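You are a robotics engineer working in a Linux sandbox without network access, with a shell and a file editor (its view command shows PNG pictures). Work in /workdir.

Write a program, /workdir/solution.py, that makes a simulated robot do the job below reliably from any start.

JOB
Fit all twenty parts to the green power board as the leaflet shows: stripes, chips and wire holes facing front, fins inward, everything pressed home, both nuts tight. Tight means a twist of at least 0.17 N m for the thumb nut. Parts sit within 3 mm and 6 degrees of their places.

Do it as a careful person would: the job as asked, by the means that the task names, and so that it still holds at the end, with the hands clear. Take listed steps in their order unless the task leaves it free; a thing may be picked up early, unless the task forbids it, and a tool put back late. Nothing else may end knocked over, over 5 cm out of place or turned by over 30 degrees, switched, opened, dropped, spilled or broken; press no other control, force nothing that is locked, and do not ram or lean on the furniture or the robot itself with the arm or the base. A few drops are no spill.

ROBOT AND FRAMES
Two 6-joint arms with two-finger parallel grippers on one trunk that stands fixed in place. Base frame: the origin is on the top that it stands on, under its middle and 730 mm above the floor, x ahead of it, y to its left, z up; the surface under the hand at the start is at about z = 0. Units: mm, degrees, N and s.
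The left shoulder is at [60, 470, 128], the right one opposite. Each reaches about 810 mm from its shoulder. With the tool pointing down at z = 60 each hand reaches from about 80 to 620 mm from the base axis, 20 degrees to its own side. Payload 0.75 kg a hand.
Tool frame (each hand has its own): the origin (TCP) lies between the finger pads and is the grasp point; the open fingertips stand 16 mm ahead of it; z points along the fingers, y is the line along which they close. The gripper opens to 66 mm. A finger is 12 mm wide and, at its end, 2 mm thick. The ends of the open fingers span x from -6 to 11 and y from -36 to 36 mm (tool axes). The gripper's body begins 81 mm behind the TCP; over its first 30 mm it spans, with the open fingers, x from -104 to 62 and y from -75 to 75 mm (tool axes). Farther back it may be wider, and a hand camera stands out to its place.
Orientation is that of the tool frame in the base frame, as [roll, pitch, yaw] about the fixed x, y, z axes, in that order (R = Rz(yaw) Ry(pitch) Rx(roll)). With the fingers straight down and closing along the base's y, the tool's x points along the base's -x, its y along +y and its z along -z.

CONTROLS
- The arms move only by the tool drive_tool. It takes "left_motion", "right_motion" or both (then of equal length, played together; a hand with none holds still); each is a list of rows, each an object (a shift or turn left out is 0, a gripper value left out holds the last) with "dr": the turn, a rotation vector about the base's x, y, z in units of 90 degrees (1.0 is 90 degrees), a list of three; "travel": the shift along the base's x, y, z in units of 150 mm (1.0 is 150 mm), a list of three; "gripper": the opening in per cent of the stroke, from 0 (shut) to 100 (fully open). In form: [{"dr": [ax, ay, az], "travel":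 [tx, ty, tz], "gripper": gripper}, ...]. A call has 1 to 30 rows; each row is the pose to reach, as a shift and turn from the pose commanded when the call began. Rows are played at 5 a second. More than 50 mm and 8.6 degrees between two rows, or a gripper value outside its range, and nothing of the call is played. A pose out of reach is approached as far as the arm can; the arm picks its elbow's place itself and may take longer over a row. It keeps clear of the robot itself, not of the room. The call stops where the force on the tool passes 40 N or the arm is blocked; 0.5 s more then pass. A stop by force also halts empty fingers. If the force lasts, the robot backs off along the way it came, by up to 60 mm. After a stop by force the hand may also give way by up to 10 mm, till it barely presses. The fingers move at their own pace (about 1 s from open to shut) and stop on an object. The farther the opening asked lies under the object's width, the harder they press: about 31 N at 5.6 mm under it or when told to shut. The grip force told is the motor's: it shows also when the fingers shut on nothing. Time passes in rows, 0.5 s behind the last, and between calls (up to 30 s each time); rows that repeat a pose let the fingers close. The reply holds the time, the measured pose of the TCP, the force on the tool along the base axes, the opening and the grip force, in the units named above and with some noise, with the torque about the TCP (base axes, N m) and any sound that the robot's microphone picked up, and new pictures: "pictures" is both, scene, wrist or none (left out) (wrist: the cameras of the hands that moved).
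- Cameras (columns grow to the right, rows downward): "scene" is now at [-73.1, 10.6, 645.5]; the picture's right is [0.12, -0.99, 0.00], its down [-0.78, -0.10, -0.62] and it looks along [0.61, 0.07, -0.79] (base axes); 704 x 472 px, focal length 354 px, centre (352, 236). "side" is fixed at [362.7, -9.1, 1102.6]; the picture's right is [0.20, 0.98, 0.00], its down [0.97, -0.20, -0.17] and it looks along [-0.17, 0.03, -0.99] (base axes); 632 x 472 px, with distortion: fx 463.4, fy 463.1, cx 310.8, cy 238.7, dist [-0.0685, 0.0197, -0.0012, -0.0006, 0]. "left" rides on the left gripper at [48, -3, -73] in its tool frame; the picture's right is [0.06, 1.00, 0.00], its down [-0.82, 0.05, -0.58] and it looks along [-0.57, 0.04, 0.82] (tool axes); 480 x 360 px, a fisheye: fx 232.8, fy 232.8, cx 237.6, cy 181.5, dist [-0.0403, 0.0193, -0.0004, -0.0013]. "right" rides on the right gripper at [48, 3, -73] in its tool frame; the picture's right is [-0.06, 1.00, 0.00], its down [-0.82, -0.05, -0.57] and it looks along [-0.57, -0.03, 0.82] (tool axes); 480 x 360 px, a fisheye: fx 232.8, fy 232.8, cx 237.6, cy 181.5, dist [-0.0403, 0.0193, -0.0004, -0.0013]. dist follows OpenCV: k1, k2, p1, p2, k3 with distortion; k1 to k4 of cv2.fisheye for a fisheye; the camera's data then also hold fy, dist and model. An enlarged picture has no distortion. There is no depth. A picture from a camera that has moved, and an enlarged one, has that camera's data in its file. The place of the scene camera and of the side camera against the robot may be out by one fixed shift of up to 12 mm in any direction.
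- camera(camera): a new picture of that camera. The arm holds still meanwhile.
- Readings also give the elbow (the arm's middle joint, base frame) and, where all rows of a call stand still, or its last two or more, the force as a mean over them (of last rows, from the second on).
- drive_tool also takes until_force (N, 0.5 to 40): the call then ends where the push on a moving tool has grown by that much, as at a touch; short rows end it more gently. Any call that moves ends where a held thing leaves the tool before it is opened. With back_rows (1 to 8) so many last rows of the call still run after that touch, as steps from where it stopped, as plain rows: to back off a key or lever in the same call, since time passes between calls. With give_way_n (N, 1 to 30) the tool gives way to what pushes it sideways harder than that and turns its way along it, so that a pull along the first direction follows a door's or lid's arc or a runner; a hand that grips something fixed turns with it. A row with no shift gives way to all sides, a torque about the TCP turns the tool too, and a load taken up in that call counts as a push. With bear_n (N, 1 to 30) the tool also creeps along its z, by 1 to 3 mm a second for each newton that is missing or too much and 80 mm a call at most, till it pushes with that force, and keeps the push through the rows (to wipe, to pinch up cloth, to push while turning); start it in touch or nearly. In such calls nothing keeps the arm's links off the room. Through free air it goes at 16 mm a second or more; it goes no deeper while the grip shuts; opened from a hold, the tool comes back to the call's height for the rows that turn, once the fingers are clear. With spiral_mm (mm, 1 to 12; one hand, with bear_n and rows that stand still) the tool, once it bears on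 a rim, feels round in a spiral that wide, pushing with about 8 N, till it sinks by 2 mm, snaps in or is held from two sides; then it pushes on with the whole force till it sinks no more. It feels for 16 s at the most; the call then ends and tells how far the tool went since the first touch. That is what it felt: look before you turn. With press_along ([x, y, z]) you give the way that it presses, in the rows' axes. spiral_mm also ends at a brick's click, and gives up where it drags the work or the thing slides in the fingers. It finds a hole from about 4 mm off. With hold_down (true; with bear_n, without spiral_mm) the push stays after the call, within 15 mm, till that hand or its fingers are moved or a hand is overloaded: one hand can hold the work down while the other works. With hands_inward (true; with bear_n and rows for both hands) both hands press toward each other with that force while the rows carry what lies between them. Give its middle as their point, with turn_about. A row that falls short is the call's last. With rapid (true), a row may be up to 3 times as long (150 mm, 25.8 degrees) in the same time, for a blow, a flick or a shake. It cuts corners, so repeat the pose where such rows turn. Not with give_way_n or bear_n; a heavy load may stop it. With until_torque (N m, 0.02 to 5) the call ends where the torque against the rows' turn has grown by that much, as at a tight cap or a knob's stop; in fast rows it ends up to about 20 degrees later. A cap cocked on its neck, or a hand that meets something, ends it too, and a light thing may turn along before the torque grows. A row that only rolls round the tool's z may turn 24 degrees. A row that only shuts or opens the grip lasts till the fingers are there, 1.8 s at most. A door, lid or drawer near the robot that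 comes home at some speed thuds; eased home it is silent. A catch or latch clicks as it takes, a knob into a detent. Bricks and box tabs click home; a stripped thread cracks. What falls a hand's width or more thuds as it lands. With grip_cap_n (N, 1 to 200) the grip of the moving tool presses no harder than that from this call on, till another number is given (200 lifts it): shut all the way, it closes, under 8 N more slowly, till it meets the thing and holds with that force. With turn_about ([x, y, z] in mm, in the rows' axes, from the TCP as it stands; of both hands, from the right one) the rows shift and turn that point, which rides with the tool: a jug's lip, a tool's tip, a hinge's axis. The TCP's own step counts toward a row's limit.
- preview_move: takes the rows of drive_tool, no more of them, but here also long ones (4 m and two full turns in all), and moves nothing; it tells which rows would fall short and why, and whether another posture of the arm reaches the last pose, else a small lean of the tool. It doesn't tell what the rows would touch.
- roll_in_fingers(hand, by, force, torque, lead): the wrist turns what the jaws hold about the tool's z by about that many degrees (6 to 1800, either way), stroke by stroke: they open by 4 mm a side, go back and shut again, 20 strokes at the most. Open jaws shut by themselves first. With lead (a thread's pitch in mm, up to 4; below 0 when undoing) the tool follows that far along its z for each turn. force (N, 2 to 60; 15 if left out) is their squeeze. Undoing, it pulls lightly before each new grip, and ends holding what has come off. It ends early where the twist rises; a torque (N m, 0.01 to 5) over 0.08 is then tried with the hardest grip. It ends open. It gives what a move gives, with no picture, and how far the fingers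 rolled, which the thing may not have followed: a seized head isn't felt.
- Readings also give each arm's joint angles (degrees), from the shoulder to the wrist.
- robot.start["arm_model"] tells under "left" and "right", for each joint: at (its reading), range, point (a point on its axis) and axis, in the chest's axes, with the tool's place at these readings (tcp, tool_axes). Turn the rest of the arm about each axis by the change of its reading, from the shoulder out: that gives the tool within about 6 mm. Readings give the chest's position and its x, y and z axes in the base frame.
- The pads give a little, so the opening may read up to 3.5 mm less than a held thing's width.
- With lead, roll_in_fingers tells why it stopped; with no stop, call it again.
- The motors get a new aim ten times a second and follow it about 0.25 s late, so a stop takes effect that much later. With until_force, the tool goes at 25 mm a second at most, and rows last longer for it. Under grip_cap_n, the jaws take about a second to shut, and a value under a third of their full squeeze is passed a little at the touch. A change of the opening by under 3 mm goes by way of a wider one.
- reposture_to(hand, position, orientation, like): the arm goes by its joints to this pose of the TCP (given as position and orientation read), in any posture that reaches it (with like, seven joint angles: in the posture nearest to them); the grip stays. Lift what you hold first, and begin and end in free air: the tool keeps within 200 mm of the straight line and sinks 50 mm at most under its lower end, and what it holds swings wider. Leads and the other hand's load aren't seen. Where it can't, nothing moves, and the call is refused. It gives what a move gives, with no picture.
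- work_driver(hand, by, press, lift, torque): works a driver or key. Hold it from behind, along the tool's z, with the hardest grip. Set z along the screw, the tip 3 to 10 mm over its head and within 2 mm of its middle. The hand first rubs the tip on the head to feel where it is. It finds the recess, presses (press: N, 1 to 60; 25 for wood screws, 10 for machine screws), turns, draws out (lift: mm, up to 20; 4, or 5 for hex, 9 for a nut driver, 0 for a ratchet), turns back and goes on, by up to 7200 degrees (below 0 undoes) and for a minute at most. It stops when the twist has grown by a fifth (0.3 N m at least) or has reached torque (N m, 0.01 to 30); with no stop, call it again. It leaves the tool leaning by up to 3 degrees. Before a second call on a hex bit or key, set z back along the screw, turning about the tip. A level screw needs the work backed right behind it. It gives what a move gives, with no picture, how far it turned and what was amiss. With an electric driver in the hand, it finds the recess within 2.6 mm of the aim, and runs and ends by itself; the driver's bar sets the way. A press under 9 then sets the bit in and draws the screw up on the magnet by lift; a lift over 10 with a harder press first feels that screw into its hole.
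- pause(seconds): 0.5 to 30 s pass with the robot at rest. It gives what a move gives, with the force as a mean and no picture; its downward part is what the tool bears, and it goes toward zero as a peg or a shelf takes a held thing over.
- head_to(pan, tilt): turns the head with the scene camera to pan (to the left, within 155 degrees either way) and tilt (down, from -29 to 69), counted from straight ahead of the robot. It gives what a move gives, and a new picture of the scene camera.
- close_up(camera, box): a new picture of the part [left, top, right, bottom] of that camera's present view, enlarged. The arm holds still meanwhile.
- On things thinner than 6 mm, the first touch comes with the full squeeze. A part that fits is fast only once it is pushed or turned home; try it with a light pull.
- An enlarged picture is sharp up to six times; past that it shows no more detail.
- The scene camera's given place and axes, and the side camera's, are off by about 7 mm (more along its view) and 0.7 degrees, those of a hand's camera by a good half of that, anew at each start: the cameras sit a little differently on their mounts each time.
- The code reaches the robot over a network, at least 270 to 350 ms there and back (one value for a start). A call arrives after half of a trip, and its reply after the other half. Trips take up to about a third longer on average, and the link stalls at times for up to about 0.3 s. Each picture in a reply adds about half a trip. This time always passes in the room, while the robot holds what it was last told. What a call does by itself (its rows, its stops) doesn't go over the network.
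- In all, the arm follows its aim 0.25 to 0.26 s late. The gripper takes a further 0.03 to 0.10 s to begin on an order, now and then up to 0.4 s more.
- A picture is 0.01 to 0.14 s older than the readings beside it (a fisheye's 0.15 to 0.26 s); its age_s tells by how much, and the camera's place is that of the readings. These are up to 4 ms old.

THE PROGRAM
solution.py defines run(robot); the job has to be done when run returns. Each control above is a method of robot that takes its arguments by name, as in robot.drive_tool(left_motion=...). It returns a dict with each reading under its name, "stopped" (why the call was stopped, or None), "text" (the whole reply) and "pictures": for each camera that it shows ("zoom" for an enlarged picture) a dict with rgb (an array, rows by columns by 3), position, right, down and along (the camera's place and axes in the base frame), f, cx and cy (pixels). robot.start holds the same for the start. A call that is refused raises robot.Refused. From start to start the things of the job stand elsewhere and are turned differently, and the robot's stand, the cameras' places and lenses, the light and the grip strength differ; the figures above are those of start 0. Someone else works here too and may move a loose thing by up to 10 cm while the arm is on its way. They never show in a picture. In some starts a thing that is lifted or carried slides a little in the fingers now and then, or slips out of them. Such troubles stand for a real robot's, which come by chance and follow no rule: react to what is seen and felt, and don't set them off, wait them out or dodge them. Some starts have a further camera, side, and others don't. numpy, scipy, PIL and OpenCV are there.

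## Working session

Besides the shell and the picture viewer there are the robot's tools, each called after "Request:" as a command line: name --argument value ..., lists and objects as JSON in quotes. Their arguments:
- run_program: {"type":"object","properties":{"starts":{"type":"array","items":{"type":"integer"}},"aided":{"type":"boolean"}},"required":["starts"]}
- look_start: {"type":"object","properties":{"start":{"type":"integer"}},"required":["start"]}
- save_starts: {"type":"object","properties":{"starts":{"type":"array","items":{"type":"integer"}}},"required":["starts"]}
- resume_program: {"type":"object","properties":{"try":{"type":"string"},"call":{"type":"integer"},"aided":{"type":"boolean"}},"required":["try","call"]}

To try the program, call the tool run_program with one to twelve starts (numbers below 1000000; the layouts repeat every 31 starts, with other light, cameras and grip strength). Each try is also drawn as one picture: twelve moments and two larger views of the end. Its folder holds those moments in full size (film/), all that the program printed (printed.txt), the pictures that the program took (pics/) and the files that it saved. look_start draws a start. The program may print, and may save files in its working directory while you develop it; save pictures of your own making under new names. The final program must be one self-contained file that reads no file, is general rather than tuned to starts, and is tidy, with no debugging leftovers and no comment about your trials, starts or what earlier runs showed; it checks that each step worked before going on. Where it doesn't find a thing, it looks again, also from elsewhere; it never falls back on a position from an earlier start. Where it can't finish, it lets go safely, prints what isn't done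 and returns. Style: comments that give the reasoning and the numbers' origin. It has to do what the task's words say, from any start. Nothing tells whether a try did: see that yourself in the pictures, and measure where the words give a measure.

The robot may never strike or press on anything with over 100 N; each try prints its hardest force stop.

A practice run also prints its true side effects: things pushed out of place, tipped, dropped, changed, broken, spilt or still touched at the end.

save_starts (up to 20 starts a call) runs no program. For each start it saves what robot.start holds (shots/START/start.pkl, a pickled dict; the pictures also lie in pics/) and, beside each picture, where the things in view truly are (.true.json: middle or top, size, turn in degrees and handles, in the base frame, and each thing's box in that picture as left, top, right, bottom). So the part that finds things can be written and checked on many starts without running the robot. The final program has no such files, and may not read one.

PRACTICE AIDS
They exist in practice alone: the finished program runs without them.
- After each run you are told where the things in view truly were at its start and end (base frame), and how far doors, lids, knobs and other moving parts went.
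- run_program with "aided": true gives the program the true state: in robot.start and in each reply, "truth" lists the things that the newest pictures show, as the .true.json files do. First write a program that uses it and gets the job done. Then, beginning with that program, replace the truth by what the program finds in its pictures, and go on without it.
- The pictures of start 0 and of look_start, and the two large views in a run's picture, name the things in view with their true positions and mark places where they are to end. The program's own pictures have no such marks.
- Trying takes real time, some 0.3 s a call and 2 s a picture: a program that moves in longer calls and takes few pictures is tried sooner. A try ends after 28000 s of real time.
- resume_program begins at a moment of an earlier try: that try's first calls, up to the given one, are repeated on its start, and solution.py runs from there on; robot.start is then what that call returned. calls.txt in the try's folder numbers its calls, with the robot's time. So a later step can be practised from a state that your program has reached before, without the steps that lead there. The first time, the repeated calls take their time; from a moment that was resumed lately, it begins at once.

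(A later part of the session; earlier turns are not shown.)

```bash
cd /workdir; cat src/b_see.py
```

```text
# ------------------------------------------------------------------------------------------------
# Finding modelled things in pictures
# ------------------------------------------------------------------------------------------------

def camera_pose(picture):
    T = np.eye(4)
    T[:3, :3] = Rotation.from_matrix(np.array([picture[k] for k in ('right', 'down', 'along')]).T).as_matrix()
    T[:3, 3] = picture['position']
    return T


class View:
    """A picture without distortion, the pose that its camera is taken to have, and what rides along with it."""

    def __init__(self, picture, T, riders=()):
        self.riders = [(shape, inv(T) @ own) for shape, own in riders]
        self.rgb = cv2.GaussianBlur(picture['rgb'].astype(np.float32), (0, 0), 0.7)
        self.f, self.centre, self.T = picture['f'], np.array([picture['cx'], picture['cy']]), T
        self.size = np.array(self.rgb.shape[1::-1])
        self.raw = picture['rgb']  #DBG

    @property
    def cover(self):
        return [(shape, self.T @ own) for shape, own in self.riders]

    def project(self, points):
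        p = apply(inv(self.T), points)
        return self.f * p[..., :2] / np.maximum(p[..., 2:], 1.0) + self.centre

    def rays(self, pixels):
        d = np.c_[(pixels - self.centre) / self.f, np.ones(len(pixels))] @ self.T[:3, :3].T
        return d / norm(d, axis=1)[:, None]

    def holds(self, pixels, margin=3):
        return ((pixels > margin) & (pixels < self.size - margin)).all(-1)

    def read(self, pixels):
        """Colours at a two-dimensional array of places; a pixel's middle lies at .5."""
        return cv2.remap(self.rgb, (pixels - 0.5).astype(np.float32), None, cv2.INTER_CUBIC,
                         borderMode=cv2.BORDER_REPLICATE)


def tint(rgb):
    """Log colour, with brightness counting little: it changes with shade, the hue hardly does."""
    logs = np.log(np.maximum(rgb, 0) + 12)
    return logs - 0.6 * logs.mean(-1, keepdims=True)


class Trace:
    """Points on the edges of `things` that the view should show, and the edges found near them."""

    def __init__(self, view, things, others, spacing=4.0, most=900):
        self.view = view
        eye, ends, self.source = view.T[:3, 3], [], []
        for shape, T in things:
            towards = apply(inv(T), eye) - shape.points[shape.ends[:, 0]]
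            lit = (shape.faces * towards[:, None]).sum(2) > 0
            shown = shape.ends[(lit[:, 0] != lit[:, 1]) | (shape.sharp & lit.all(1))]
            ends.append(apply(T, shape.points)[shown])
            self.source.append(shown)
        ends = np.vstack(ends)
        depth = apply(inv(view.T), ends.mean(1))[:, 2]
        pixels = view.project(ends)
        seen = (depth > 20) & (pixels.max(1) > 0).all(1) & (pixels.min(1) < view.size).all(1)
        across = np.cross(ends[:, 1] - ends[:, 0], (ends.mean(1) - eye) / norm(ends.mean(1) - eye, axis=1)[:, None])
        lengths = np.r_[0, np.cumsum(seen * norm(across, axis=1) * view.f / np.maximum(depth, 20))]
        marks = np.arange(spacing / 2, lengths[-1], spacing)
        edge = np.searchsorted(lengths, marks) - 1
        share = (marks - lengths[edge]) / (lengths[edge + 1] - lengths[edge])
        direction = ends[edge, 1] - ends[edge, 0]
        points = ends[edge, 0] + share[:, None] * direction
        pixels = view.project(points)
        along = view.project(points + 1e-3 * direction) - pixels
        normals = along[:, ::-1] * (1, -1) / np.maximum(norm(along, axis=1), 1e-12)[:, None]
        keep = np.nonzero(view.holds(pixels))[0]
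        sides = np.vstack([pixels[keep] + s * normals[keep] for s in (0, -1, 1)])
        distance, colour, _ = cast(things + others, eye, view.rays(sides))
        free = np.nonzero(distance[:len(keep)] > norm(points[keep] - eye, axis=1) - 0.3)[0]
        free = free[np.linspace(0, len(free) - 1, min(most, len(free))).astype(int)]
        keep, colour = keep[free], colour.reshape(3, -1, 3)[:, free]
        self.points, self.pixels, self.normals = points[keep], pixels[keep], normals[keep]
        self.edge, self.share = edge[keep], share[keep]
        self.contrast = tint(colour[2]) - tint(colour[1])

    def slopes(self, pivot):
        """How far each point moves across its edge, in pixels, per unit of a step made at `pivot`."""
        local = apply(inv(pivot), self.points)
        moved = [self.view.project(apply(pivot @ step(0.01 * e), local)) for e in np.eye(6)]
        return np.stack([((m - self.pixels) * self.normals).sum(1) / 0.01 for m in moved], 1)

    def measure(self, reach, folds=True):
        """Offsets and weights of the likeliest edges within `reach` pixels of each point.

        Folds within one colour are faint and would be drawn to a stronger edge next to them, so
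        they are of use only once the pose is nearly right.
        """
        s = np.arange(-reach - 3, reach + 4.0)
        line = self.pixels[:, None] + s[:, None] * self.normals[:, None]
        aside = self.normals[:, None, ::-1] * (1, -1)
        rgb = sum(self.view.read(line + t * aside) for t in (-1.5, 0, 1.5)) / 3
        rise = norm(rgb[:, 3:-1] - rgb[:, 1:-3], axis=2)
        left, mid, right = rise[:, :-2], rise[:, 1:-1], rise[:, 2:]
        peak = (mid > left) & (mid >= right) & self.view.holds(line[:, 3:-3], 1)
        offset = s[3:-3] + 0.5 * (left - right) / np.minimum(left - 2 * mid + right, -1e-6)
        strength = (mid / (rgb[:, 3:-3].mean(2) + 40)) ** 2
        # An edge between two known colours has to change the right way; a fold may change either way.
        change = tint(rgb[:, 5:-1]) - tint(rgb[:, 1:-5])
        contrast = np.nan_to_num(self.contrast)[:, None]
        agree = (change * contrast).sum(2) / (norm(change, axis=2) * norm(contrast, axis=2) + 1e-6)
        known = norm(contrast, axis=2) > 0.05
        self.sure = known[:, 0] | np.isnan(self.contrast[:, 0])
        trust = np.where(known, np.clip(0.35 + 0.8 * agree, 0.03, 1), np.where(self.sure[:, None], 0.7, 0.3 * folds))
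        weight = peak * trust * strength / (strength + 0.12 ** 2)
        best = np.argsort(-weight, axis=1)[:, :5 + int(reach) // 8]
        return np.take_along_axis(offset * peak, best, 1), np.take_along_axis(weight, best, 1)


def match(slopes, offsets, weights, blur, starts, stiffness, centre):
    """Moves each of the steps `starts` to where the edges agree best; gives them and their scores.

    Each point is drawn to the found edges within about `blur` pixels; a spring of the given
    stiffness ties the step to `centre`. Neighbouring points err together, so they count a fraction.
    """
    steps, count = starts, 0.3
    for _ in range(4):
        gap = offsets - (steps @ slopes.T)[..., None]
        pull = weights * np.exp(-0.5 * (gap / blur) ** 2)
        total = pull.sum(2) + 0.15
        hold = count * pull.sum(2) / total / blur ** 2
        information = np.einsum('hn,ni,nj->hij', hold, slopes, slopes, optimize=True) + stiffness
        force = count * ((pull * gap).sum(2) / total / blur ** 2) @ slopes - (steps - centre) @ stiffness
        steps = steps + np.linalg.solve(information, force[..., None])[..., 0]
    spring = 0.5 * np.einsum('hi,ij,hj->h', steps - centre, stiffness, steps - centre)
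    return steps, count * np.log(total / 0.15).sum(1) - spring, information


class Fit:
    """Shifts and turns `things` as one until their edges lie on those in the views.

    `sigma` is how far they may be off, as a step (mm, degrees) made at the pose `pivot`. The result
    has `move` (to multiply their poses with), `step`, `error` (its standard deviations), `count`
    (the edge points in view) and `quality` (the share of them that the picture bears out).
    """

    def __init__(self, views, things, others, pivot, sigma):
        sigma = np.array(sigma, float)
        stiffness = np.diag(sigma ** -2.0)
        self.step, self.error, self.move = np.zeros(6), sigma, np.eye(4)
        self.count = self.quality = self.score = 0
        random = np.random.default_rng(0)
        for stage in range(4):
            moved = [(shape, self.move @ T) for shape, T in things]
            self.traces = [Trace(view, moved, others, most=(350, 500, 900, 900)[stage]) for view in views]
            self.traces = [t for t in self.traces if len(t.points) > 8]
            if not self.traces:
                return
            slopes = np.vstack([t.slopes(self.move @ pivot) for t in self.traces])
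            width = (1.0, 0.25, 0.0, 0.0)[stage]
            doubt = np.percentile(norm(slopes * sigma, axis=1), 80) * width
            found = [t.measure(int(np.clip(2.5 * doubt, 5, 90)), folds=stage == 3) for t in self.traces]
            offsets, weights = (np.vstack(f) for f in zip(*found))
            steps, blur = np.zeros((1, 6)), max(doubt / 4, (1.5, 1.5, 1.5, 0.9)[stage])
            if width:
                # Try many steps drawn from the doubt, and follow the most promising ones.
                steps = np.vstack([steps, random.normal(size=(1500, 6)) * sigma * width])
                grid = np.arange(-100, 101.0)
                table = (weights[:, None] * np.exp(-0.5 * ((offsets[:, None] - grid[:, None]) / blur) ** 2)).sum(2)
                at = np.clip((steps @ slopes.T).round().astype(int) + 100, 0, 200)
                scores = np.log(table + 0.15)[np.arange(len(slopes)), at].sum(1)
                steps = steps[np.r_[0, np.argsort(-scores)[:24]]]
            while True:
                steps, scores, information = match(slopes, offsets, weights, blur, steps, stiffness, -self.step)
                best = np.argsort(-scores)[:max(4, len(steps) * 2 // 3)]
                steps, scores, information = steps[best], scores[best], information[best]
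                if blur <= (2.5, 1.2, 0.8, 0.6)[stage]:
                    break
                blur *= 0.65
            self.step = unstep(step(self.step) @ step(steps[0]))
            self.move = pivot @ step(self.step) @ inv(pivot)
        sure = np.concatenate([t.sure for t in self.traces])
        gap = offsets - (slopes @ steps[0])[:, None]
        self.borne = (weights * (np.abs(gap) < 1.2)).max(1) > 0.25
        self.count, self.quality = sure.sum(), self.borne[sure].sum() / max(sure.sum(), 1)
        self.error, self.score = np.sqrt(np.diag(inv(information[0]))), scores[0]


def find(view, things, pivot, reach, yaws, grain, ground=(), cover=()):
    """Rough search for `things` within `reach` of `pivot`, turned about it by any of `yaws`.

    The picture is redrawn as seen from above on the plane of the pivot, at `grain` mm a pixel, and
    compared by colour with the model drawn the same way, on a rim of `ground`; what `cover` hides is
    left out. Gives (misfit, move) pairs, the best first.
    """
    eye, origin = view.T[:3, 3], pivot[:3, 3]
    corners = np.vstack([apply(T, shape.points) for shape, T in things])
    cast_down = eye + (corners - eye) * ((origin[2] - eye[2]) / (corners[:, 2:] - eye[2]))
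    half = min(int(norm(cast_down - origin, axis=1).max() / grain) + 4, 80)
    shift = int(reach / grain)

    def plane(n):
        x, y = np.mgrid[-n:n + 1, -n:n + 1] * grain
        return origin + np.stack([x, y, 0 * x], -1)

    pixels = view.project(plane(half + shift))
    hidden = cast(cover, eye, view.rays(pixels.reshape(-1, 2)))[2].reshape(pixels.shape[:2]) >= 0
    seen = cv2.erode((view.holds(pixels) & ~hidden).astype(np.float32), np.ones((3, 3)))
    image = cv2.GaussianBlur(tint(view.read(pixels)), (0, 0), 0.6) * seen[..., None]
    rays = plane(half).reshape(-1, 3) - eye
    rays /= norm(rays, axis=1)[:, None]
    results = []
    for yaw in yaws:
        turn = pose(*origin, yaw) @ pose(*-origin)
        _, colour, which = cast([(shape, turn @ T) for shape, T in things] + list(ground), eye, rays)
        mask = ((which >= 0) & (which < len(things))).reshape(2 * half + 1, -1).astype(np.float32)
        if ground:
            mask = cv2.dilate(mask, np.ones((7, 7))) * (which >= 0).reshape(mask.shape)
        model = (np.nan_to_num(tint(colour)).reshape(*mask.shape, 3) * mask[..., None]).astype(np.float32)

        def total(a, b):
            return cv2.matchTemplate(a.astype(np.float32), b.astype(np.float32), cv2.TM_CCORR)

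        # Mean squared difference over the pixels in view, less most of what a colour cast explains.
        count = total(seen, mask)
        square = total((image ** 2).sum(2), mask) - 2 * total(image, model) + total(seen, (model ** 2).sum(2))
        count_safe = np.maximum(count, 1)
        bias = sum((total(image[..., c], mask) - total(seen, model[..., c])) ** 2 for c in range(3))
        misfit = (square - 0.7 * bias / count_safe) / count_safe
        misfit[count < max(0.6 * count.max(), 1)] = np.inf
        i, j = np.unravel_index(np.argmin(misfit), misfit.shape)
        results.append((misfit[i, j], pose((i - shift) * grain, (j - shift) * grain) @ turn))
    return sorted(results, key=lambda r: r[0])


class Surprise:
    """Which of a grid of pixels look more like a lost thing than like the `known` things.

    `before` is an earlier view from the same place and the things that have left it since; it
    explains what has no model. `gain` holds one map for each of the thing's colours.
    """

    def __init__(self, view, pixels, shape, known, before=None):
        eye, self.rays = view.T[:3, 3], view.rays(pixels.reshape(-1, 2))
        self.distance, expected, _ = cast(known, eye, self.rays)
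        seen = tint(view.read(pixels)).reshape(-1, 3)
        plain = (expected == FOAM).all(1) | (expected == GREEN).all(1)
        gauge = plain if plain.sum() > 200 else np.isfinite(self.distance)
        if gauge.any():
            seen -= np.median((seen - tint(expected))[gauge], 0)
        unlike = np.nan_to_num(norm(seen - tint(expected), axis=1), nan=1.0)
        if before:
            earlier, gone = before
            change = seen - tint(earlier.read(earlier.project(eye + 500 * self.rays).reshape(pixels.shape))).reshape(-1, 3)
            change = norm(change - np.median(change, 0), axis=1)
            unlike = np.where(cast(gone, eye, self.rays)[2] >= 0, unlike, np.minimum(unlike, change))
        self.palette = np.unique(shape.colours, axis=0)
        misfit = norm(seen[:, None] - tint(self.palette), axis=2)
        gain = (unlike[:, None] - misfit) / np.maximum(2 * np.maximum(unlike[:, None], misfit), 1)
        self.gain = (gain * view.holds(pixels, 0).reshape(-1, 1)).reshape(*pixels.shape[:2], -1)


def spots(view, shape, known, before=None, count=5):
    """The points on the known things in front of which the lost thing is likeliest seen, and how plainly."""
    pixels = np.stack(np.meshgrid(*(np.arange(1.0, size, 2) for size in view.size)), -1)
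    surprise = Surprise(view, pixels, shape, known, before)
    points = (view.T[:3, 3] + surprise.rays * np.minimum(surprise.distance, 1e4)[:, None]).reshape(*pixels.shape[:2], 3)
    radius = shape.radius * view.f / np.median(surprise.distance) / 2
    gain = np.maximum(surprise.gain.max(2), -0.1) * np.isfinite(surprise.distance).reshape(pixels.shape[:2])
    gain = cv2.GaussianBlur(gain, (0, 0), 0.3 * radius)
    for _ in range(count):
        i, j = np.unravel_index(np.argmax(gain), gain.shape)
        if gain[i, j] < 0.03:
            return
        yield gain[i, j], points[i, j]
        gain[norm(pixels - pixels[i, j], axis=2) < 3 * radius] = 0


def guesses(view, shape, ways, spot, ground, known, before=None, count=8):
    """The likeliest poses of a thing seen in front of the point `spot` that lies at the height `ground`.

    Each way to lie is drawn at every 15 degrees and shifted over the picture.
    """
    eye, half, shift = view.T[:3, 3], 15, 13
    centre = view.project(spot)

    def on_ray(pixel, height):
        ray = view.rays(pixel[None])[0]
        return eye + ray * (height - eye[2]) / ray[2]

    def grid(n):
        return centre + grain * np.stack(np.meshgrid(*[np.arange(-n, n + 1)] * 2), -1)

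    distance = norm(on_ray(centre, ground + 12) - eye)
    grain = 1.15 * shape.radius * view.f / distance / half
    surprise = Surprise(view, grid(half + shift), shape, known, before)
    # A known thing that stands in front may hide it.
    hidden = (surprise.distance < distance - shape.radius / 2).reshape(*surprise.gain.shape[:2], 1)
    gain = np.where(hidden, np.maximum(surprise.gain, 0), surprise.gain)
    windows = np.lib.stride_tricks.sliding_window_view(gain, (2 * half + 1, 2 * half + 1), (0, 1))
    windows, rays, found = windows.reshape((2 * shift + 1) ** 2, -1), view.rays(grid(half).reshape(-1, 2)), []
    for (way, rests), yaw in itertools.product(ways, range(0, 360, 15)):
        height = ground + apply(way, shape.middle)[2]
        colour = cast([(shape, pose(*on_ray(centre, height)[:2], ground, yaw) @ way)], eye, rays)[1]
        scores = windows @ (colour == surprise.palette[:, None]).all(2).ravel()
        pixel = grid(shift).reshape(-1, 2)[np.argmax(scores)]
        found.append((scores.max() * (1.0 if rests else 0.92), pose(*on_ray(pixel, height)[:2], ground, yaw) @ way))
    best = []
    for _, T in sorted(found, key=lambda f: -f[0])[:300]:
        # Of poses that differ little, or only by the thing's own likeness to itself, the first will do.
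        if len(best) < count and all(unlikeness(shape, T, other) > 0.12 * shape.radius for other in best):
            best.append(T)
    return best


def window(view, points, count):
    """A grid of pixels over the points, and the area in square millimetres that each stands for."""
    pixels = view.project(points)
    area = np.prod(np.ptp(pixels, axis=0) / count * norm(points.mean(0) - view.T[:3, 3]) / view.f)
    return np.stack(np.meshgrid(*np.linspace(pixels.min(0), pixels.max(0), count).T), -1), area


def explained(view, shape, T, known):
    """The area that a thing at T shows, and how much better it explains the colours there than the known things do."""
    pixels, area = window(view, corners(shape, T, 0.7 * shape.radius), 80)      # what lies around it gauges the light
    surprise = Surprise(view, pixels, shape, known)
    distance, colour, _ = cast([(shape, T)], view.T[:3, 3], surprise.rays)
    own = (colour[:, None] == surprise.palette).all(2) & (distance < surprise.distance)[:, None]
    gain = surprise.gain.reshape(own.shape)[own]
    return area * len(gain), gain.sum() / max(len(gain), 1)


def likeliest(view, shape, poses, others, credit=0.0):
    """Of poses at which a thing has much the same outline, the index of the one whose colours fit best.

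    The first is kept unless another explains clearly more, by the worth of a few square millimetres.
    `credit` is what else speaks for each pose, in the same measure.
    """
    eye, (grid, area) = view.T[:3, 3], window(view, corners(shape, poses[0], 6), 120)
    rays, seen = view.rays(grid.reshape(-1, 2)), tint(view.read(grid)).reshape(-1, 3)
    drawn = np.array([tint(cast([(shape, T), *others], eye, rays)[1]) for T in poses])
    telling = (np.ptp(drawn, axis=0).max(1) > 0.1) & view.holds(grid).ravel()
    misfits, credit = area * np.minimum(norm(seen - drawn, axis=2), 0.8)[:, telling], credit + np.zeros(len(poses))
    best = int(np.argmin(misfits.sum(1) - credit))
    first, other = misfits[[0, best]][:, misfits[0] != misfits[best]].sum(1)
    note('  likeliest', misfits.sum(1), credit - credit[0], best, '%.1f %.1f' % (first, other))  #DBG
    return best if other - credit[best] < 0.85 * first - credit[0] - 1.5 else 0


def pins_seen(view, shape, T, others):
    """From 1 if thin streaks show where the pose puts pins in sight, to -1 if none does; 0 if that can't be told.

    A pin stands out from both its sides by 0.3 to 1.2 in log colour, plain ground by less than 0.15.
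    """
    pins = tuple(k for k, solid in enumerate(shape.solids) if solid.colour == STEEL and shape.centres[k, 2] < -2)
    eye, marks = view.T[:3, 3], []
    for k in pins:
        points = apply(T, shape.centres[k] + [(0, 0, z) for z in (-1.5, -0.5, 0.5)])
        across = np.cross(T[:3, 2], points[0] - eye)
        pixels = view.project(points[:, None] + np.arange(-3, 3.1, 0.25)[:, None] * across / norm(across))
        front, ground, _ = cast([(shape.without(pins), T), *others], eye, view.rays(pixels[:, 4:21:2].reshape(-1, 2)))
        if view.holds(pixels).all() and front.min() > norm(points - eye, axis=1).max() and not np.ptp(ground, axis=0).any():
            logs = np.log(np.maximum(view.read(pixels), 0).mean(0) + 12)
            left, right = logs[7:-7] - logs[:-14], logs[7:-7] - logs[14:]
            marks.append((np.minimum(norm(left, axis=1), norm(right, axis=1)) * ((left * right).sum(1) > 0)).max())
    return np.percentile(np.clip((np.array(marks or [0.2]) - 0.2) / 0.15, -1, 1), 75)


def unlikeness(shape, A, B):
    """How far the corners of a thing's solids at pose A lie from the nearest of their colour at pose B."""
    groups = [np.vstack([s.points for s in shape.solids if s.colour == colour]) for colour in {s.colour for s in shape.solids}]
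    return max(cdist(apply(A, points), apply(B, points)).min(1).mean() for points in groups)
```

```bash
cd /workdir; cat src/f_bench.py src/e_kit.py; cat dev/rt.py; cat dev/bench_loc.py
```

```text
# ------------------------------------------------------------------------------------------------
# What stands where. All poses are in one world frame: the base frame as the head's camera sees it,
# levelled on the board.
# ------------------------------------------------------------------------------------------------

BOARD_HEIGHT, MAT_HEIGHT = 22.0, 14.0          # top faces of the board and of the foam, over the table


class Bench:
    """The three supports, that is the board and the left and the right mat, and the parts on them."""

    def __init__(self, link):
        self.link, self.parts = link, kit()
        self.shapes = {'board': Shape(board()), 'left': Shape(mat(125, 122.5)), 'right': Shape(mat(100, 110))}
        self.table = Shape(table()), np.eye(4)
        self.T = {}
        self.head = self.eye = None
        self.first_views = []     # the table as it was at first

    def place(self, part):
        return self.T['board'] @ part.place

    def usual(self, part):
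        """A part's poses in its mat and on the board."""
        return self.T[part.side] @ part.rest, self.place(part)

    def on(self, support, but=None):
        """A support and its parts. The board's own print is a better guide than parts that have play."""
        if support == 'board':
            parts = [(p.shape.blank, p.T) for p in self.parts if p.state == 'fitted' and p is not but]
        else:
            parts = [(p.shape, p.T) for p in self.parts if p.state == 'packed' and p.side == support and p is not but]
        return [(self.shapes[support], self.T[support]), *parts]

    def everything(self, but=None):
        return [thing for support in self.T for thing in self.on(support, but)] + [self.table]

    def nearest(self, point):
        return min(self.T, key=lambda support: norm(self.T[support][:2, 3] - point[:2]))

    def bare(self):
        """Places on the table, in front of the board's jig and beside the mast."""
        return [(self.T['board'][0, 3] - 185, y) for y in (-170, -130, 130, 170)]

    def ground(self, point):
        """The height of the support or the table under a point."""
        things = [(self.shapes[support], T) for support, T in self.T.items()]
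        return max(0.0, 200 - cast(things, np.r_[point[:2], 200], np.array([[0, 0, -1.0]]))[0][0])

    def sunk(self, points):
        """How deep the points lie under the top of the table or of a support, at most."""
        depths = [-points[:, 2]]
        for support, T in self.T.items():
            local, top = apply(inv(T), points), self.shapes[support].solids[0].points.max(0)
            depths.append((top - np.c_[np.abs(local[:, :2]), local[:, 2]]).min(1))
        return np.max(depths)

    def view(self, points):
        """An enlarged picture of the head's camera that holds the points."""
        p = apply(inv(self.eye), points)
        pixels = self.head['f'] * p[:, :2] / p[:, 2:] + (self.head['cx'], self.head['cy'])
        return View(self.link.close_up('scene', pixels, self.head['size'], self.head['size'] / 6), self.eye)

    def overview(self):
        return [self.view([(x, y + side, 0) for x in (90, 560) for side in (-200, 200)]) for y in (340, 0, -340)]

    def search(self, things, about, reach, yaws, doubt):
        """The pose of a group of things that stands within `reach` of the pose `about`."""
        def placed(T):
            return [(shape, T @ own) for shape, own in things]

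        view = self.view(corners(things[0][0], about, reach) * (1, 1, 0))
        for _, move in find(view, placed(about), about, reach, yaws, 3.0)[:3]:
            T = move @ about
            close = self.view(np.vstack([corners(shape, own, 8) for shape, own in placed(T)]))
            fit = Fit([close], placed(T), [], T, doubt)
            dbg_fit('search', fit, close)  #DBG
            if fit.quality > 0.55:
                return fit.move @ T
        raise Trouble('the board or a mat is not seen')

    def survey(self, tilt):
        picture = self.link.call('head_to', pan=0, tilt=tilt)['pictures']['scene']
        self.head = {k: picture[k] for k in ('f', 'cx', 'cy')} | {'size': np.array(picture['rgb'].shape[1::-1])}
        self.eye = camera_pose(picture)
        T = self.search([(self.shapes['board'], np.eye(4))], pose(340, 40, BOARD_HEIGHT), 110, range(-12, 13, 4),
                        [3, 3, 10, 1, 1, 2])
        # The head's camera errs mostly along its view, and the board is level at a known height.
        ray = T[:3, 3] - self.eye[:3, 3]
        self.T['board'] = pose(*(T[:3, 3] + ray * (BOARD_HEIGHT - T[2, 3]) / ray[2]), yaw_of(T))
        self.eye = self.T['board'] @ inv(T) @ self.eye
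        for side, y in (('left', 385), ('right', -290)):
            self.find_mat(side, pose(330, y, MAT_HEIGHT), 140, 48)
        self.first_views = self.overview()
        note('board', {k: unstep(v) for k, v in self.T.items()})  #DBG

    def find_mat(self, side, about, reach, turn):
        packed = [p for p in self.parts if p.side == side and p.state == 'packed']
        things = [(self.shapes[side], np.eye(4))] + [(p.shape, p.rest) for p in packed]
        T = self.search(things, about, reach, range(-turn, turn + 1, 4), [3, 3, 0.5, 0.1, 0.1, 3])
        self.T[side] = pose(*T[:2, 3], MAT_HEIGHT, yaw_of(T))
        for part in packed:
            part.T = self.T[side] @ part.rest

    def sightings(self, part):
        """Places at which the head seems to see a lost part, the plainest first."""
        known = self.everything(part)
        gone = [(p.shape, self.usual(p)[0]) for p in self.parts if p.state != 'packed']
        found = [spot for view, first in zip(self.overview(), self.first_views)
                 for spot in spots(view, part.shape, known, (first, gone), 4)]
        points = [point for _, point in sorted(found, key=lambda spot: -spot[0])]
        return [p for k, p in enumerate(points) if all(norm(p - other) > 20 for other in points[:k])]
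# ------------------------------------------------------------------------------------------------
# The twenty parts, in the leaflet's order
# ------------------------------------------------------------------------------------------------

def pinch(width, turn, z, x=0.0, y=0.0):
    """A width between the fingers and where it is: the middle, with y the line along which they close."""
    return width, pose(x, y, z, turn)


def upright_pinch(width, z, y=0.0):
    """A pinch from the part's top to its bottom."""
    return width, pose(0, y, z, roll=90)


def grip_at(frame, lean):
    """The tool's pose for a pinch. Leaning towards its camera, the hand reaches farther."""
    return frame @ pose(pitch=-lean) @ DOWN @ inv(TIPS)


class Part:
    """One part and how it is handled.

    side     the side of its mat
    rest     its pose on its mat, as the kit is packed
    place    its pose on the board
    pinches  where it is held for fitting, the best first; low, since it can pivot between the fingers
    holds    where else it can be held, to pick it up as it lies or to hand it over
    twins    turns that leave it the same thing
    doubles  turns after which it only looks much the same
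    travel   how far it goes down from the first touch to its place
    snaps    whether it is heard to snap in
    keyed    whether it only goes home the right way round
    binds    whether it tends to bind in its mat
    stop     how far over its place it comes to rest when pressed: a nut is screwed down the rest
    """

    def __init__(self, name, solids, side, rest, place, pinches, holds, twins=(), doubles=(),
                 travel=6.0, snaps=False, keyed=False, binds=False, stop=0.0):
        self.name, self.shape, self.side, self.rest, self.place = name, Shape(solids), side, rest, place
        self.pinches, self.holds, self.twins, self.doubles = pinches, holds, [np.eye(4), *twins], doubles
        self.travel, self.snaps, self.keyed, self.binds, self.stop = travel, snaps, keyed, binds, stop
        self.top = self.shape.points[:, 2].max()
        # It is 'packed' in its mat, 'stray' elsewhere, 'lost', 'held', 'set' at its place or 'fitted'.
        self.state, self.T = 'packed', None
        self.tried = []           # the hand's poses at earlier picks
        self.strayed = False      # once it has, it may be taken for one of its doubles


def kit():
    half = [pose(yaw=180)]
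    turns = [pose(yaw=a) for a in range(30, 360, 30)]

    def around(middle, **turn):
        return pose(z=middle) @ pose(**turn) @ pose(z=-middle)

    film = dict(pinches=[pinch(32, 0, 9), pinch(15, 90, 9), pinch(32, 0, 18), pinch(15, 90, 18)], twins=half,
                doubles=[around(12.5, roll=180)],
                holds=[pinch(32, 0, z) for z in (8, 13, 18)] + [pinch(15, 90, 13, y=y) for y in (-9, 0, 9)])
    sink = dict(pinches=[pinch(24, 90, 24)], doubles=[around(21, **{turn: 180}) for turn in ('roll', 'pitch', 'yaw')],
                holds=[pinch(24, 90, 21, y=y) for y in (-40, 0, 40)] + [upright_pinch(41.6, 21, y) for y in (-22, 0, 22)])
    nut = dict(pinches=[pinch(23, turn, 6) for turn in (135, 90, 0, 45)], twins=turns, travel=11.5, stop=4.5,
               holds=[pinch(23, turn, 11) for turn in range(0, 180, 15)] + [upright_pinch(16, 8)])
    cap = dict(pinches=[pinch(30, turn, z) for z in (12, 30) for turn in (90, 60, 120, 30, 150, 0)],
               doubles=turns + [around(22.5, pitch=180) @ pose(yaw=a) for a in range(0, 360, 60)],
               holds=[pinch(30, turn, z) for z in (10, 22, 34) for turn in range(0, 180, 15)], travel=6.5, snaps=True)

    def card(length):
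        # It is pinched on its chip; lying flat, it can only be taken by its edges.
        return dict(pinches=[pinch(5, 90, 20, x=-1.6)], doubles=half, travel=8, snaps=True, keyed=True, binds=True,
                    holds=[pinch(5, 90, 21, x=-1.6), upright_pinch(44, 14)] + [pinch(length, 0, z) for z in (9, 18, 27)])

    caps = [(-95.3, 0, -11), (-31.4, 180, 31), (32.3, 90, 73), (96.1, 0, 115)]
    return [
        Part('relay', relay(), 'right', pose(-78, -81), pose(28, -109),
             [pinch(30, 0, 8), pinch(20, 90, 8), pinch(30, 0, 15), pinch(20, 90, 15)],
             [pinch(30, 0, z) for z in (7, 11, 15)] + [pinch(20, 90, 11, y=y) for y in (-8, 0, 8)],
             doubles=[around(11, pitch=a) @ pose(yaw=b) for a in (0, 90, 180, 270) for b in (0, 180)][1:], keyed=True),
        Part('small transformer', small_transformer(), 'right', pose(-12, -84.5), pose(-12, -16),
             [pinch(27, 0, 11), pinch(24, 90, 11), pinch(27, 0, 18)],
             [pinch(27, 0, 12), pinch(27, 0, 19), pinch(24, 90, 14)], half),
        Part('right film capacitor', film_capacitor(), 'left', pose(-37, 25.5), pose(-22, 42), **film),
        Part('left film capacitor', film_capacitor(), 'left', pose(-37, 94.6), pose(-22, 100), **film),
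        Part('terminal block', terminal_block(), 'right', pose(-78, -4), pose(-80, -118, 10),
             [pinch(24, 0, 5), pinch(14, 90, 5), pinch(24, 0, 11)],
             [pinch(24, 0, z) for z in (5, 10)] + [pinch(14, 90, 8, y=y) for y in (-6, 0, 6)],
             doubles=half, travel=8, snaps=True, keyed=True),
        Part('fuse', fuse(), 'right', pose(-78, 77, 12), pose(-82, -64, 9.2), [pinch(9.6, 90, -4)],
             [(10, pose(y=y, pitch=a) @ pose(yaw=90)) for y in (-13, 0, 13) for a in range(0, 180, 30)],
             [pose(pitch=a) @ pose(yaw=b) for a in range(0, 360, 10) for b in (0, 180)][1:], travel=7, snaps=True),
        Part('ring choke', choke(), 'right', pose(66, -52, yaw=-90), pose(74, -109), [pinch(18, 90, 10), pinch(36, 0, 20)],
             [(36, pose(z=22, roll=a)) for a in (-20, 0, 20)] + [upright_pinch(40, 20)]
             + [pinch(18, 90, z, y=y) for y, z in ((0, 10), (0, 34), (-12, 22), (12, 22))], half),
        Part('large transformer', large_transformer(), 'right', pose(66, 36), pose(62, -36), [pinch(41.5, 90, 21), pinch(54, 0, 24)],
             [pinch(41.5, 90, 24, y=y) for y in (-7, 0, 7)] + [pinch(54, 0, z) for z in (16, 24, 32)], half),
        Part('fan', fan(), 'left', pose(93, -71, yaw=-90), pose(50, 125), [pinch(50, 90, 24), pinch(15, 0, 28)],
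             [pinch(50, 90, z) for z in (13, 25, 37)] + [pinch(15, 0, 25)] + [upright_pinch(50, 25)],
             [around(25, pitch=a) @ pose(yaw=b) for a in (0, 90, 180, 270) for b in (0, 180)][1:], travel=17.5),
        Part('rear heat sink', heat_sink(), 'left', pose(21.2, 65.5), pose(74, 60), **sink),
        Part('front heat sink', heat_sink(), 'left', pose(21.2, -65.5), pose(26, 60, yaw=180), **sink),
        Part('clamp bar', clamp_bar(), 'left', pose(93, 50), pose(50, 60, 42), [pinch(40, 90, 2.5)],
             [pinch(40, 90, 4.5, y=y) for y in (-25, 0, 25)] + [upright_pinch(9, 4.5, y) for y in (-18, 0, 18)],
             [around(4.5, roll=a) @ pose(yaw=b) for a in (0, 180) for b in (0, 180)][1:], travel=20.5),
        Part('right thumb nut', thumb_nut(), 'left', pose(-37, -99), pose(50, 30, 51), **nut),
        Part('left thumb nut', thumb_nut(), 'left', pose(-37, -39), pose(50, 90, 51), **nut),
        *[Part(f'striped capacitor {k + 1}', striped_capacitor(), 'left', pose(-98, y, yaw=yaw), pose(-70, to), **cap)
          for k, (y, yaw, to) in enumerate(caps)],
        Part('red card', red_card(), 'right', pose(-14, -12.2, yaw=180), pose(-47, -94, 10), **card(39.6)),
        Part('blue card', blue_card(), 'right', pose(-10.4, 72.2), pose(-14, -100, 10), **card(51.6)),
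    ]
"""rt.py run_start state-call-no: routes offline"""
from off import *
import time
def gs(g): return g and (g.arm.side[0],round(float(g.cost),1),g.width,unstep(inv(g.twin)@g.pose@TIPS@inv(DOWN)).round().astype(int).tolist())
def loadst(run,n):
    f=[s for s in sorted(glob.glob(f'/workdir/runs/{run}/s*_stray*.state')) if int(os.path.basename(s)[1:5])<=n][-1]
    job=job_from(pickle.load(open(f,'rb'))); return job,job.bench.parts[int(re.search(r'stray(\d+)',f).group(1))]
if __name__=='__main__':
  for a in sys.argv[1:]:
    r,n=a.split(':'); run=r.replace('_','_start'); job,part=loadst(run,int(n)); t=time.time()
    R=list(routes(part,list(job.arms.values()),job.bench)); print(a,part.name,apply(part.T,part.shape.middle).round(),part.T[2,:3].round(1),len(R),'%.0fs'%(time.time()-t))
    for route in R[:4]+[r for r in R[4:] if r[-1]][:3]:
        print('   ',[gs(g) for g in route],len(route)>1 and route[1] and meeting(part,[(g.arm,g.pose) for g in route]) is not None)
import os; os.environ['OMP_NUM_THREADS']='1'; os.environ['OPENBLAS_NUM_THREADS']='1'
from cases import *
import sys,time,multiprocessing as mp
cv2.setNumThreads(1)
C=list(cases([os.path.basename(p) for p in sorted(glob.glob('/workdir/runs/'+sys.argv[1]+'_*')) if os.path.exists(p+'/log.txt')]))
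def one(k):
    t=time.time(); job,part,view,close,spot=load(C[k]); ways=ways_to_lie(part.shape); known=job.bench.everything(part)
    found=job.candidates(view,part,spot,ways); fit=job.settle(part,view,close,[f.T for f in found],ways); T=fit.T; ok=fit.sure or None
    e=explained(close,part.shape,T,known); e0=explained(view,part.shape,found[0].T,known)
    print(k,C[k][1][:12],'OK' if ok is not None else '--','head q%.2f g%.2f'%(found[0].quality,e0[1]),'| q%.2f m%d g%.2f'%(fit.quality,fit.merit,e[1]),'sunk %.1f'%job.bench.sunk(apply(T,part.shape.points)),apply(T,part.shape.middle).round(),T[2,:3].round(1),'%.0fs'%(time.time()-t),flush=True)
    close.name=str(k); im=overlay(close,[(part.shape,T)],known,scale=1,crop=True); im.thumbnail((240,240)); ImageDraw.Draw(im).text((2,2),str(k),fill=(255,255,0)); return im
ks=[int(a) for a in sys.argv[2:]] or range(len(C))
with mp.Pool(2) as p: sheet(p.map(one,ks,1),width=1500)
```

```bash
cd /workdir/dev; timeout 560 python rt.py 038_42:53 038_35:177 038_36:54 038_31:56 038_37:52 038_38:53 2>&1 | cut -c1-260
```

```text
038_42:53 rear heat sink [367. 409.  29.] [-1.   0.   0.2] 22 6s
    [('l', 2.6, 41.6, [2, -1, 21, 52, -91, -91]), ('r', 1.8, 41.6, [-2, -21, 21, 81, 47, 47]), ('l', 5.5, 24, [0, 0, 24, -6, -6, -90])] True
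    [('l', 1.7, 41.6, [2, -1, 21, 62, -80, -80]), ('r', 1.8, 41.6, [-2, -21, 21, -62, 80, -80]), ('l', 7.0, 24, [0, 0, 24, -12, -12, -89])] True
    [('l', 3.6, 41.6, [0, 0, 21, 52, -91, -91]), ('r', 1.8, 41.6, [-2, -21, 21, 81, 47, 47]), ('l', 5.5, 24, [0, 0, 24, -6, -6, -90])] True
    [('l', 1.4, 41.6, [2, 1, 21, 76, -58, -58]), ('r', 1.8, 41.6, [-2, 21, 21, 62, 80, 80]), ('l', 8.1, 24, [0, 0, 24, 12, -12, 89])] True
    [('l', 2.3, 41.6, [2, 1, 21, -62, -80, 80]), ('r', 1.8, 41.6, [-2, 21, 21, 62, 80, 80]), ('l', 8.1, 24, [0, 0, 24, 12, -12, 89])] True
    [('l', 2.4, 41.6, [0, 0, 21, 76, -58, -58]), ('r', 1.8, 41.6, [-2, 21, 21, 62, 80, 80]), ('l', 8.1, 24, [0, 0, 24, 12, -12, 89])] True
    [('l', 1.7, 41.6, [2, -1, 21, 62, -80, -80]), ('r', 1.8, 41.6, [-2, -21, 21, 76, 58, 58]), ('l', 10.1, 24, [0, 0, 24, -12, -12, -89])] True
038_35:177 rear heat sink [363. 209.  15.] [-1.  -0.   0.1] 19 6s
    [('l', 4.8, 41.6, [0, 0, 21, -76, -58, 58]), ('r', 1.8, 41.6, [-2, -21, 21, -62, 80, -80]), ('l', 7.0, 24, [0, 0, 24, -12, -12, -89])] False
    [('l', 5.9, 41.6, [0, 0, 21, 62, -80, -80]), ('r', 1.8, 41.6, [-2, -21, 21, -62, 80, -80]), ('l', 7.0, 24, [0, 0, 24, -12, -12, -89])] True
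    [('l', 4.8, 41.6, [0, 0, 21, -76, -58, 58]), ('r', 1.8, 41.6, [-2, -21, 21, 76, 58, 58]), ('l', 10.1, 24, [0, 0, 24, -12, -12, -89])] True
    [('l', 5.9, 41.6, [0, 0, 21, 62, -80, -80]), ('r', 1.8, 41.6, [-2, -21, 21, 76, 58, 58]), ('l', 10.1, 24, [0, 0, 24, -12, -12, -89])] True
038_36:54 left thumb nut [387. 251.  30.] [-1.   0.3 -0. ] 56 10s
    [('l', 1.7, 23, [0, 0, 11, -10, -75, -13]), ('r', 7.8, 23, [0, 0, 13, -143, -110, 0]), ('l', 3.5, 23, [0, 0, 6, 0, 0, -45])] True
    [('l', 1.7, 23, [0, 0, 11, -10, -75, -13]), ('r', 7.8, 23, [0, 0, 13, 110, -143, 0]), ('l', 3.5, 23, [0, 0, 6, 0, 0, -45])] True
    [('l', 0.3, 23, [2, -1, 11, -12, -89, -12]), ('r', 9.4, 23, [0, 0, 13, 110, -143, 0]), ('l', 3.5, 23, [0, 0, 6, 0, 0, -45])] True
    [('l', 0.3, 23, [2, -1, 11, -12, -89, -12]), ('r', 4.3, 16, [-2, 1, 8, -62, 80, -80]), ('l', 9.4, 23, [0, 0, 6, 0, 0, -45])] True
    [('l', 0.3, 23, [2, -1, 11, -12, -89, -12]), ('r', 4.3, 16, [-2, 1, 8, 76, 58, 58]), ('l', 9.4, 23, [0, 0, 6, 0, 0, -45])] True
    [('l', 2.2, 23, [0, 0, 11, -102, 13, 133]), ('r', 8.3, 23, [0, 0, 13, 110, -143, 0]), ('l', 3.5, 23, [0, 0, 6, 0, 0, -45])] True
    [('l', 2.2, 23, [0, 0, 11, -102, 13, 133]), ('r', 8.3, 23, [0, 0, 13, -143, -110, 0]), ('l', 3.5, 23, [0, 0, 6, 0, 0, -45])] True
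038_31:56 relay [ 259. -212.    8.] [-1.  -0.1  0. ] 0 5s
038_37:52 fuse [ 266. -174.    4.] [-1.   0.   0.2] 19 12s
    [('r', 10.1, 9.6, [0, 0, -4, 0, 0, 90])] False
    [('r', 10.2, 9.6, [0, 0, -4, 0, 0, 90])] False
    [('r', 11.5, 9.6, [0, 0, -4, 0, 0, -90])] False
    [('r', 11.6, 9.6, [0, 0, -4, 0, 0, -90])] False
    [('r', 15.0, 9.6, [0, 0, -4, 0, 0, 90])] False
    [('r', 16.4, 9.6, [0, 0, -4, 0, 0, -90])] False
038_38:53 blue card [ 245. -159.   -1.] [1.  0.1 0.2] 2 2s
    [('r', 14.0, 51.6, [0, 0, 18, 127, 0, 127]), ('l', 4.7, 5, [-2, 0, 20, -12, -12, -89])] True
    [('r', 14.0, 51.6, [0, 0, 18, 127, 0, 127]), None] None
```

View /workdir/tmp/loc38.png

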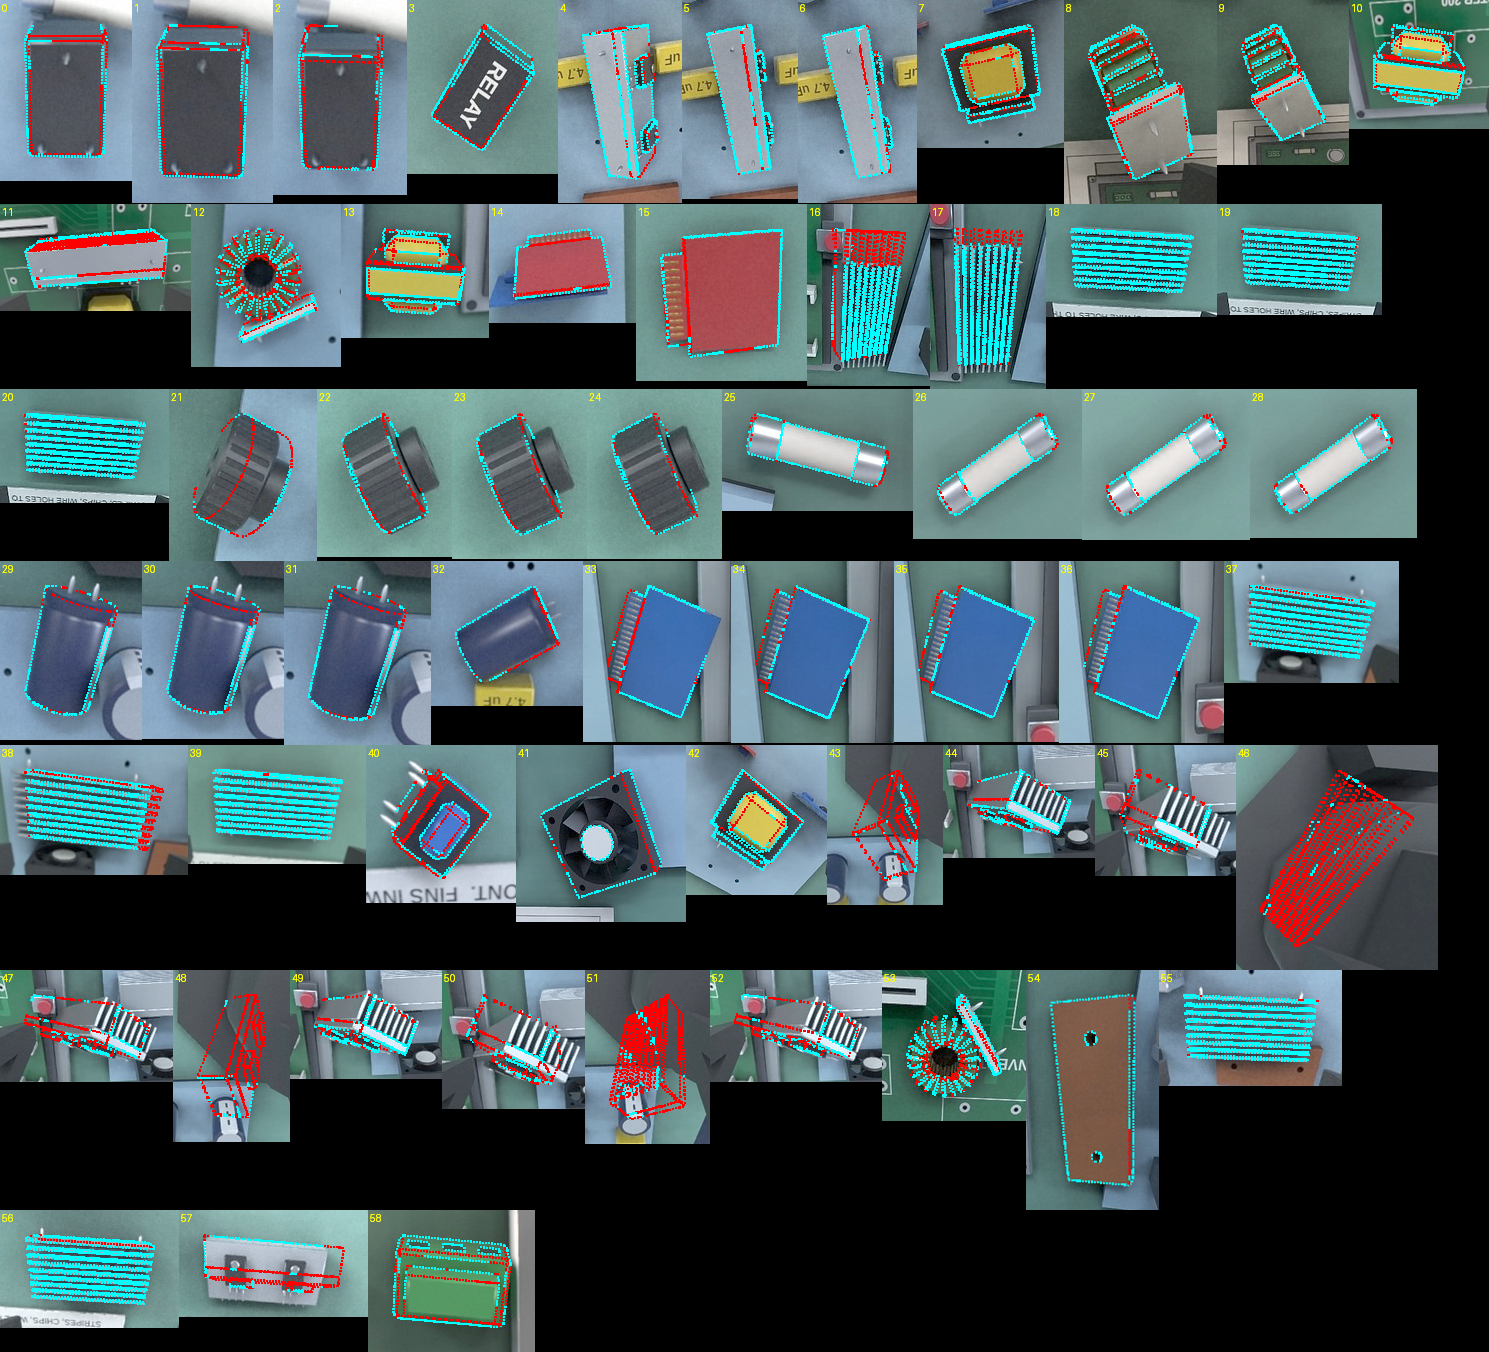

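```bash
cd /workdir/dev; cat cases.py; grep -E "^(4|5|6|16|17|21|38|44|49|57) " ../tmp/loc38.txt; grep -n "def overlay" -A25 lib.py off.py | head -60
```

```text
from off import *
def cases(runs):
    for r in runs:
        L=open(f'/workdir/runs/{r}/log.txt').read().split('\n'); name=None; g=None
        sts=sorted(glob.glob(f'/workdir/runs/{r}/s*.state'))
        for l in L:
            m=re.search(r'(DROPPED|GRIP) ([a-z ]+[a-z]( \d)?)',l)
            if m: name=m.group(2)
            if 'fit guess' in l: g=int(l.split()[0])
            if 'fit found' in l:
                n=int(l.split()[0]); st=[s for s in sts if int(os.path.basename(s)[1:5])<=n][-1]
                yield r,name,g,n,st
def load(c):
    r,name,g,n,st=c
    job=job_from(pickle.load(open(st,'rb'))); b=job.bench; part=next(p for p in b.parts if p.name==name); part.state='lost'
    view=saved(f'/workdir/runs/{r}/f{g:04d}_guess.pkl'); close=saved(f'/workdir/runs/{r}/f{n:04d}_found.pkl')
    for v in (view,close):
        if v.T[2,3]<450:
            arm=min(job.arms.values(),key=lambda a:a.outward(v.T)[1]); v.riders=[(fingers(66),inv(arm.mount))]
    ray=view.rays(view.size[None]/2.); d=cast(b.everything(part),view.T[:3,3],ray)[0][0]
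    return job,part,view,close,view.T[:3,3]+ray[0]*min(d,1200)
if __name__=='__main__':
    for k,c in enumerate(cases([os.path.basename(p) for p in sorted(glob.glob('/workdir/runs/03[3-6]_*')) if os.path.exists(p+'/log.txt')])): print(k,c[0][:3],c[0][-2:],c[1][:12],c[2],c[3],end=' | ')
4 rear heat si OK head q0.79 g0.12 | q0.83 m756 g0.11 sunk 0.2 [294. 390.  42.] [ 0.4  0.  -0.9] 11s
5 rear heat si OK head q0.79 g0.07 | q0.94 m826 g0.14 sunk 1.4 [285. 385.  37.] [-0.  0. -1.] 11s
6 rear heat si OK head q0.77 g0.09 | q0.92 m831 g0.14 sunk 7.2 [285. 384.  31.] [-0. -0.  1.] 11s
16 rear heat si OK head q0.19 g0.02 | q0.74 m582 g0.06 sunk -9.1 [341. 203.  31.] [-0.9  0.   0.4] 12s
17 rear heat si OK head q0.19 g0.02 | q0.92 m1393 g0.16 sunk 0.5 [356. 209.  15.] [-1.   0.   0.1] 12s
21 left thumb n -- head q0.88 g0.25 | q0.53 m34 g0.12 sunk -4.1 [385. 248.  31.] [-0.9  0.3 -0.3] 4s
38 front heat s OK head q0.79 g0.04 | q0.91 m1343 g0.14 sunk 1.9 [359. 308.  28.] [-1.  0. -0.] 11s
44 rear heat si OK head q0.39 g0.01 | q0.78 m333 g0.05 sunk 1.7 [370. 224.  46.] [0.6 0.8 0.2] 11s
49 rear heat si OK head q0.36 g0.00 | q0.74 m272 g0.06 sunk 5.9 [372. 222.  42.] [0.6 0.8 0.3] 11s
57 rear heat si -- head q0.25 g0.34 | q0.40 m127 g0.07 sunk 2.6 [ 52. 148.  23.] [ 0.3 -0.   1. ] 11s
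lib.py:22:def overlay(v,things,others=[],scale=2,gamma=0.7,crop=False,rot=False):
lib.py-23-    t=Trace(v,things,others,spacing=3,most=5000)
lib.py-24-    im=Image.fromarray((255*(v.pic['rgb']/255)**gamma).astype(np.uint8)).resize(tuple(int(x) for x in v.size*scale),Image.BICUBIC)
lib.py-25-    d=ImageDraw.Draw(im)
lib.py-26-    if len(t.points):
lib.py-27-        o,w=t.measure(5); ok=(w*(np.abs(o)<1.2)).max(1)>0.25
lib.py-28-        for p,k in zip(t.pixels*scale,ok): d.rectangle([p[0]-.9,p[1]-.9,p[0]+.4,p[1]+.4],fill=(0,255,255) if k else (255,0,0))
lib.py-29-        if crop:
lib.py-30-            a=t.pixels.min(0)*scale-25;b=t.pixels.max(0)*scale+25; im=im.crop((*a.astype(int),*b.astype(int)))
lib.py-31-    if rot: im=im.rotate(180)
lib.py-32-    ImageDraw.Draw(im).text((2,2),v.name,fill=(255,255,0))
lib.py-33-    return im
lib.py-34-def sheet(ims,out='/workdir/tmp/m.png',width=1500):
lib.py-35-    x=y=h=0;pos=[]
lib.py-36-    for i in ims:
lib.py-37-        if x+i.width>width and x: x=0;y+=h;h=0
lib.py-38-        pos.append((x,y));x+=i.width;h=max(h,i.height)
lib.py-39-    W=Image.new('RGB',(max(p[0]+i.width for p,i in zip(pos,ims)),y+h))
lib.py-40-    for p,i in zip(pos,ims): W.paste(i,p)
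lib.py-41-    W.save(out)
lib.py-42-def bundle(obs,free,iters=(6,4,3,2,1.5,1,1,.8,.8),psig=1.5,verbose=True):
lib.py-43-    """obs: dicts(view, make (-> solids, world frame), others, group (shared camera step), sigma, pivot)."""
lib.py-44-    groups=[]
lib.py-45-    for o in obs:
lib.py-46-        if o['group'] not in groups: groups.append(o['group'])
lib.py-47-    G=len(groups); n=len(free); acc={g:np.zeros(6) for g in groups}
```

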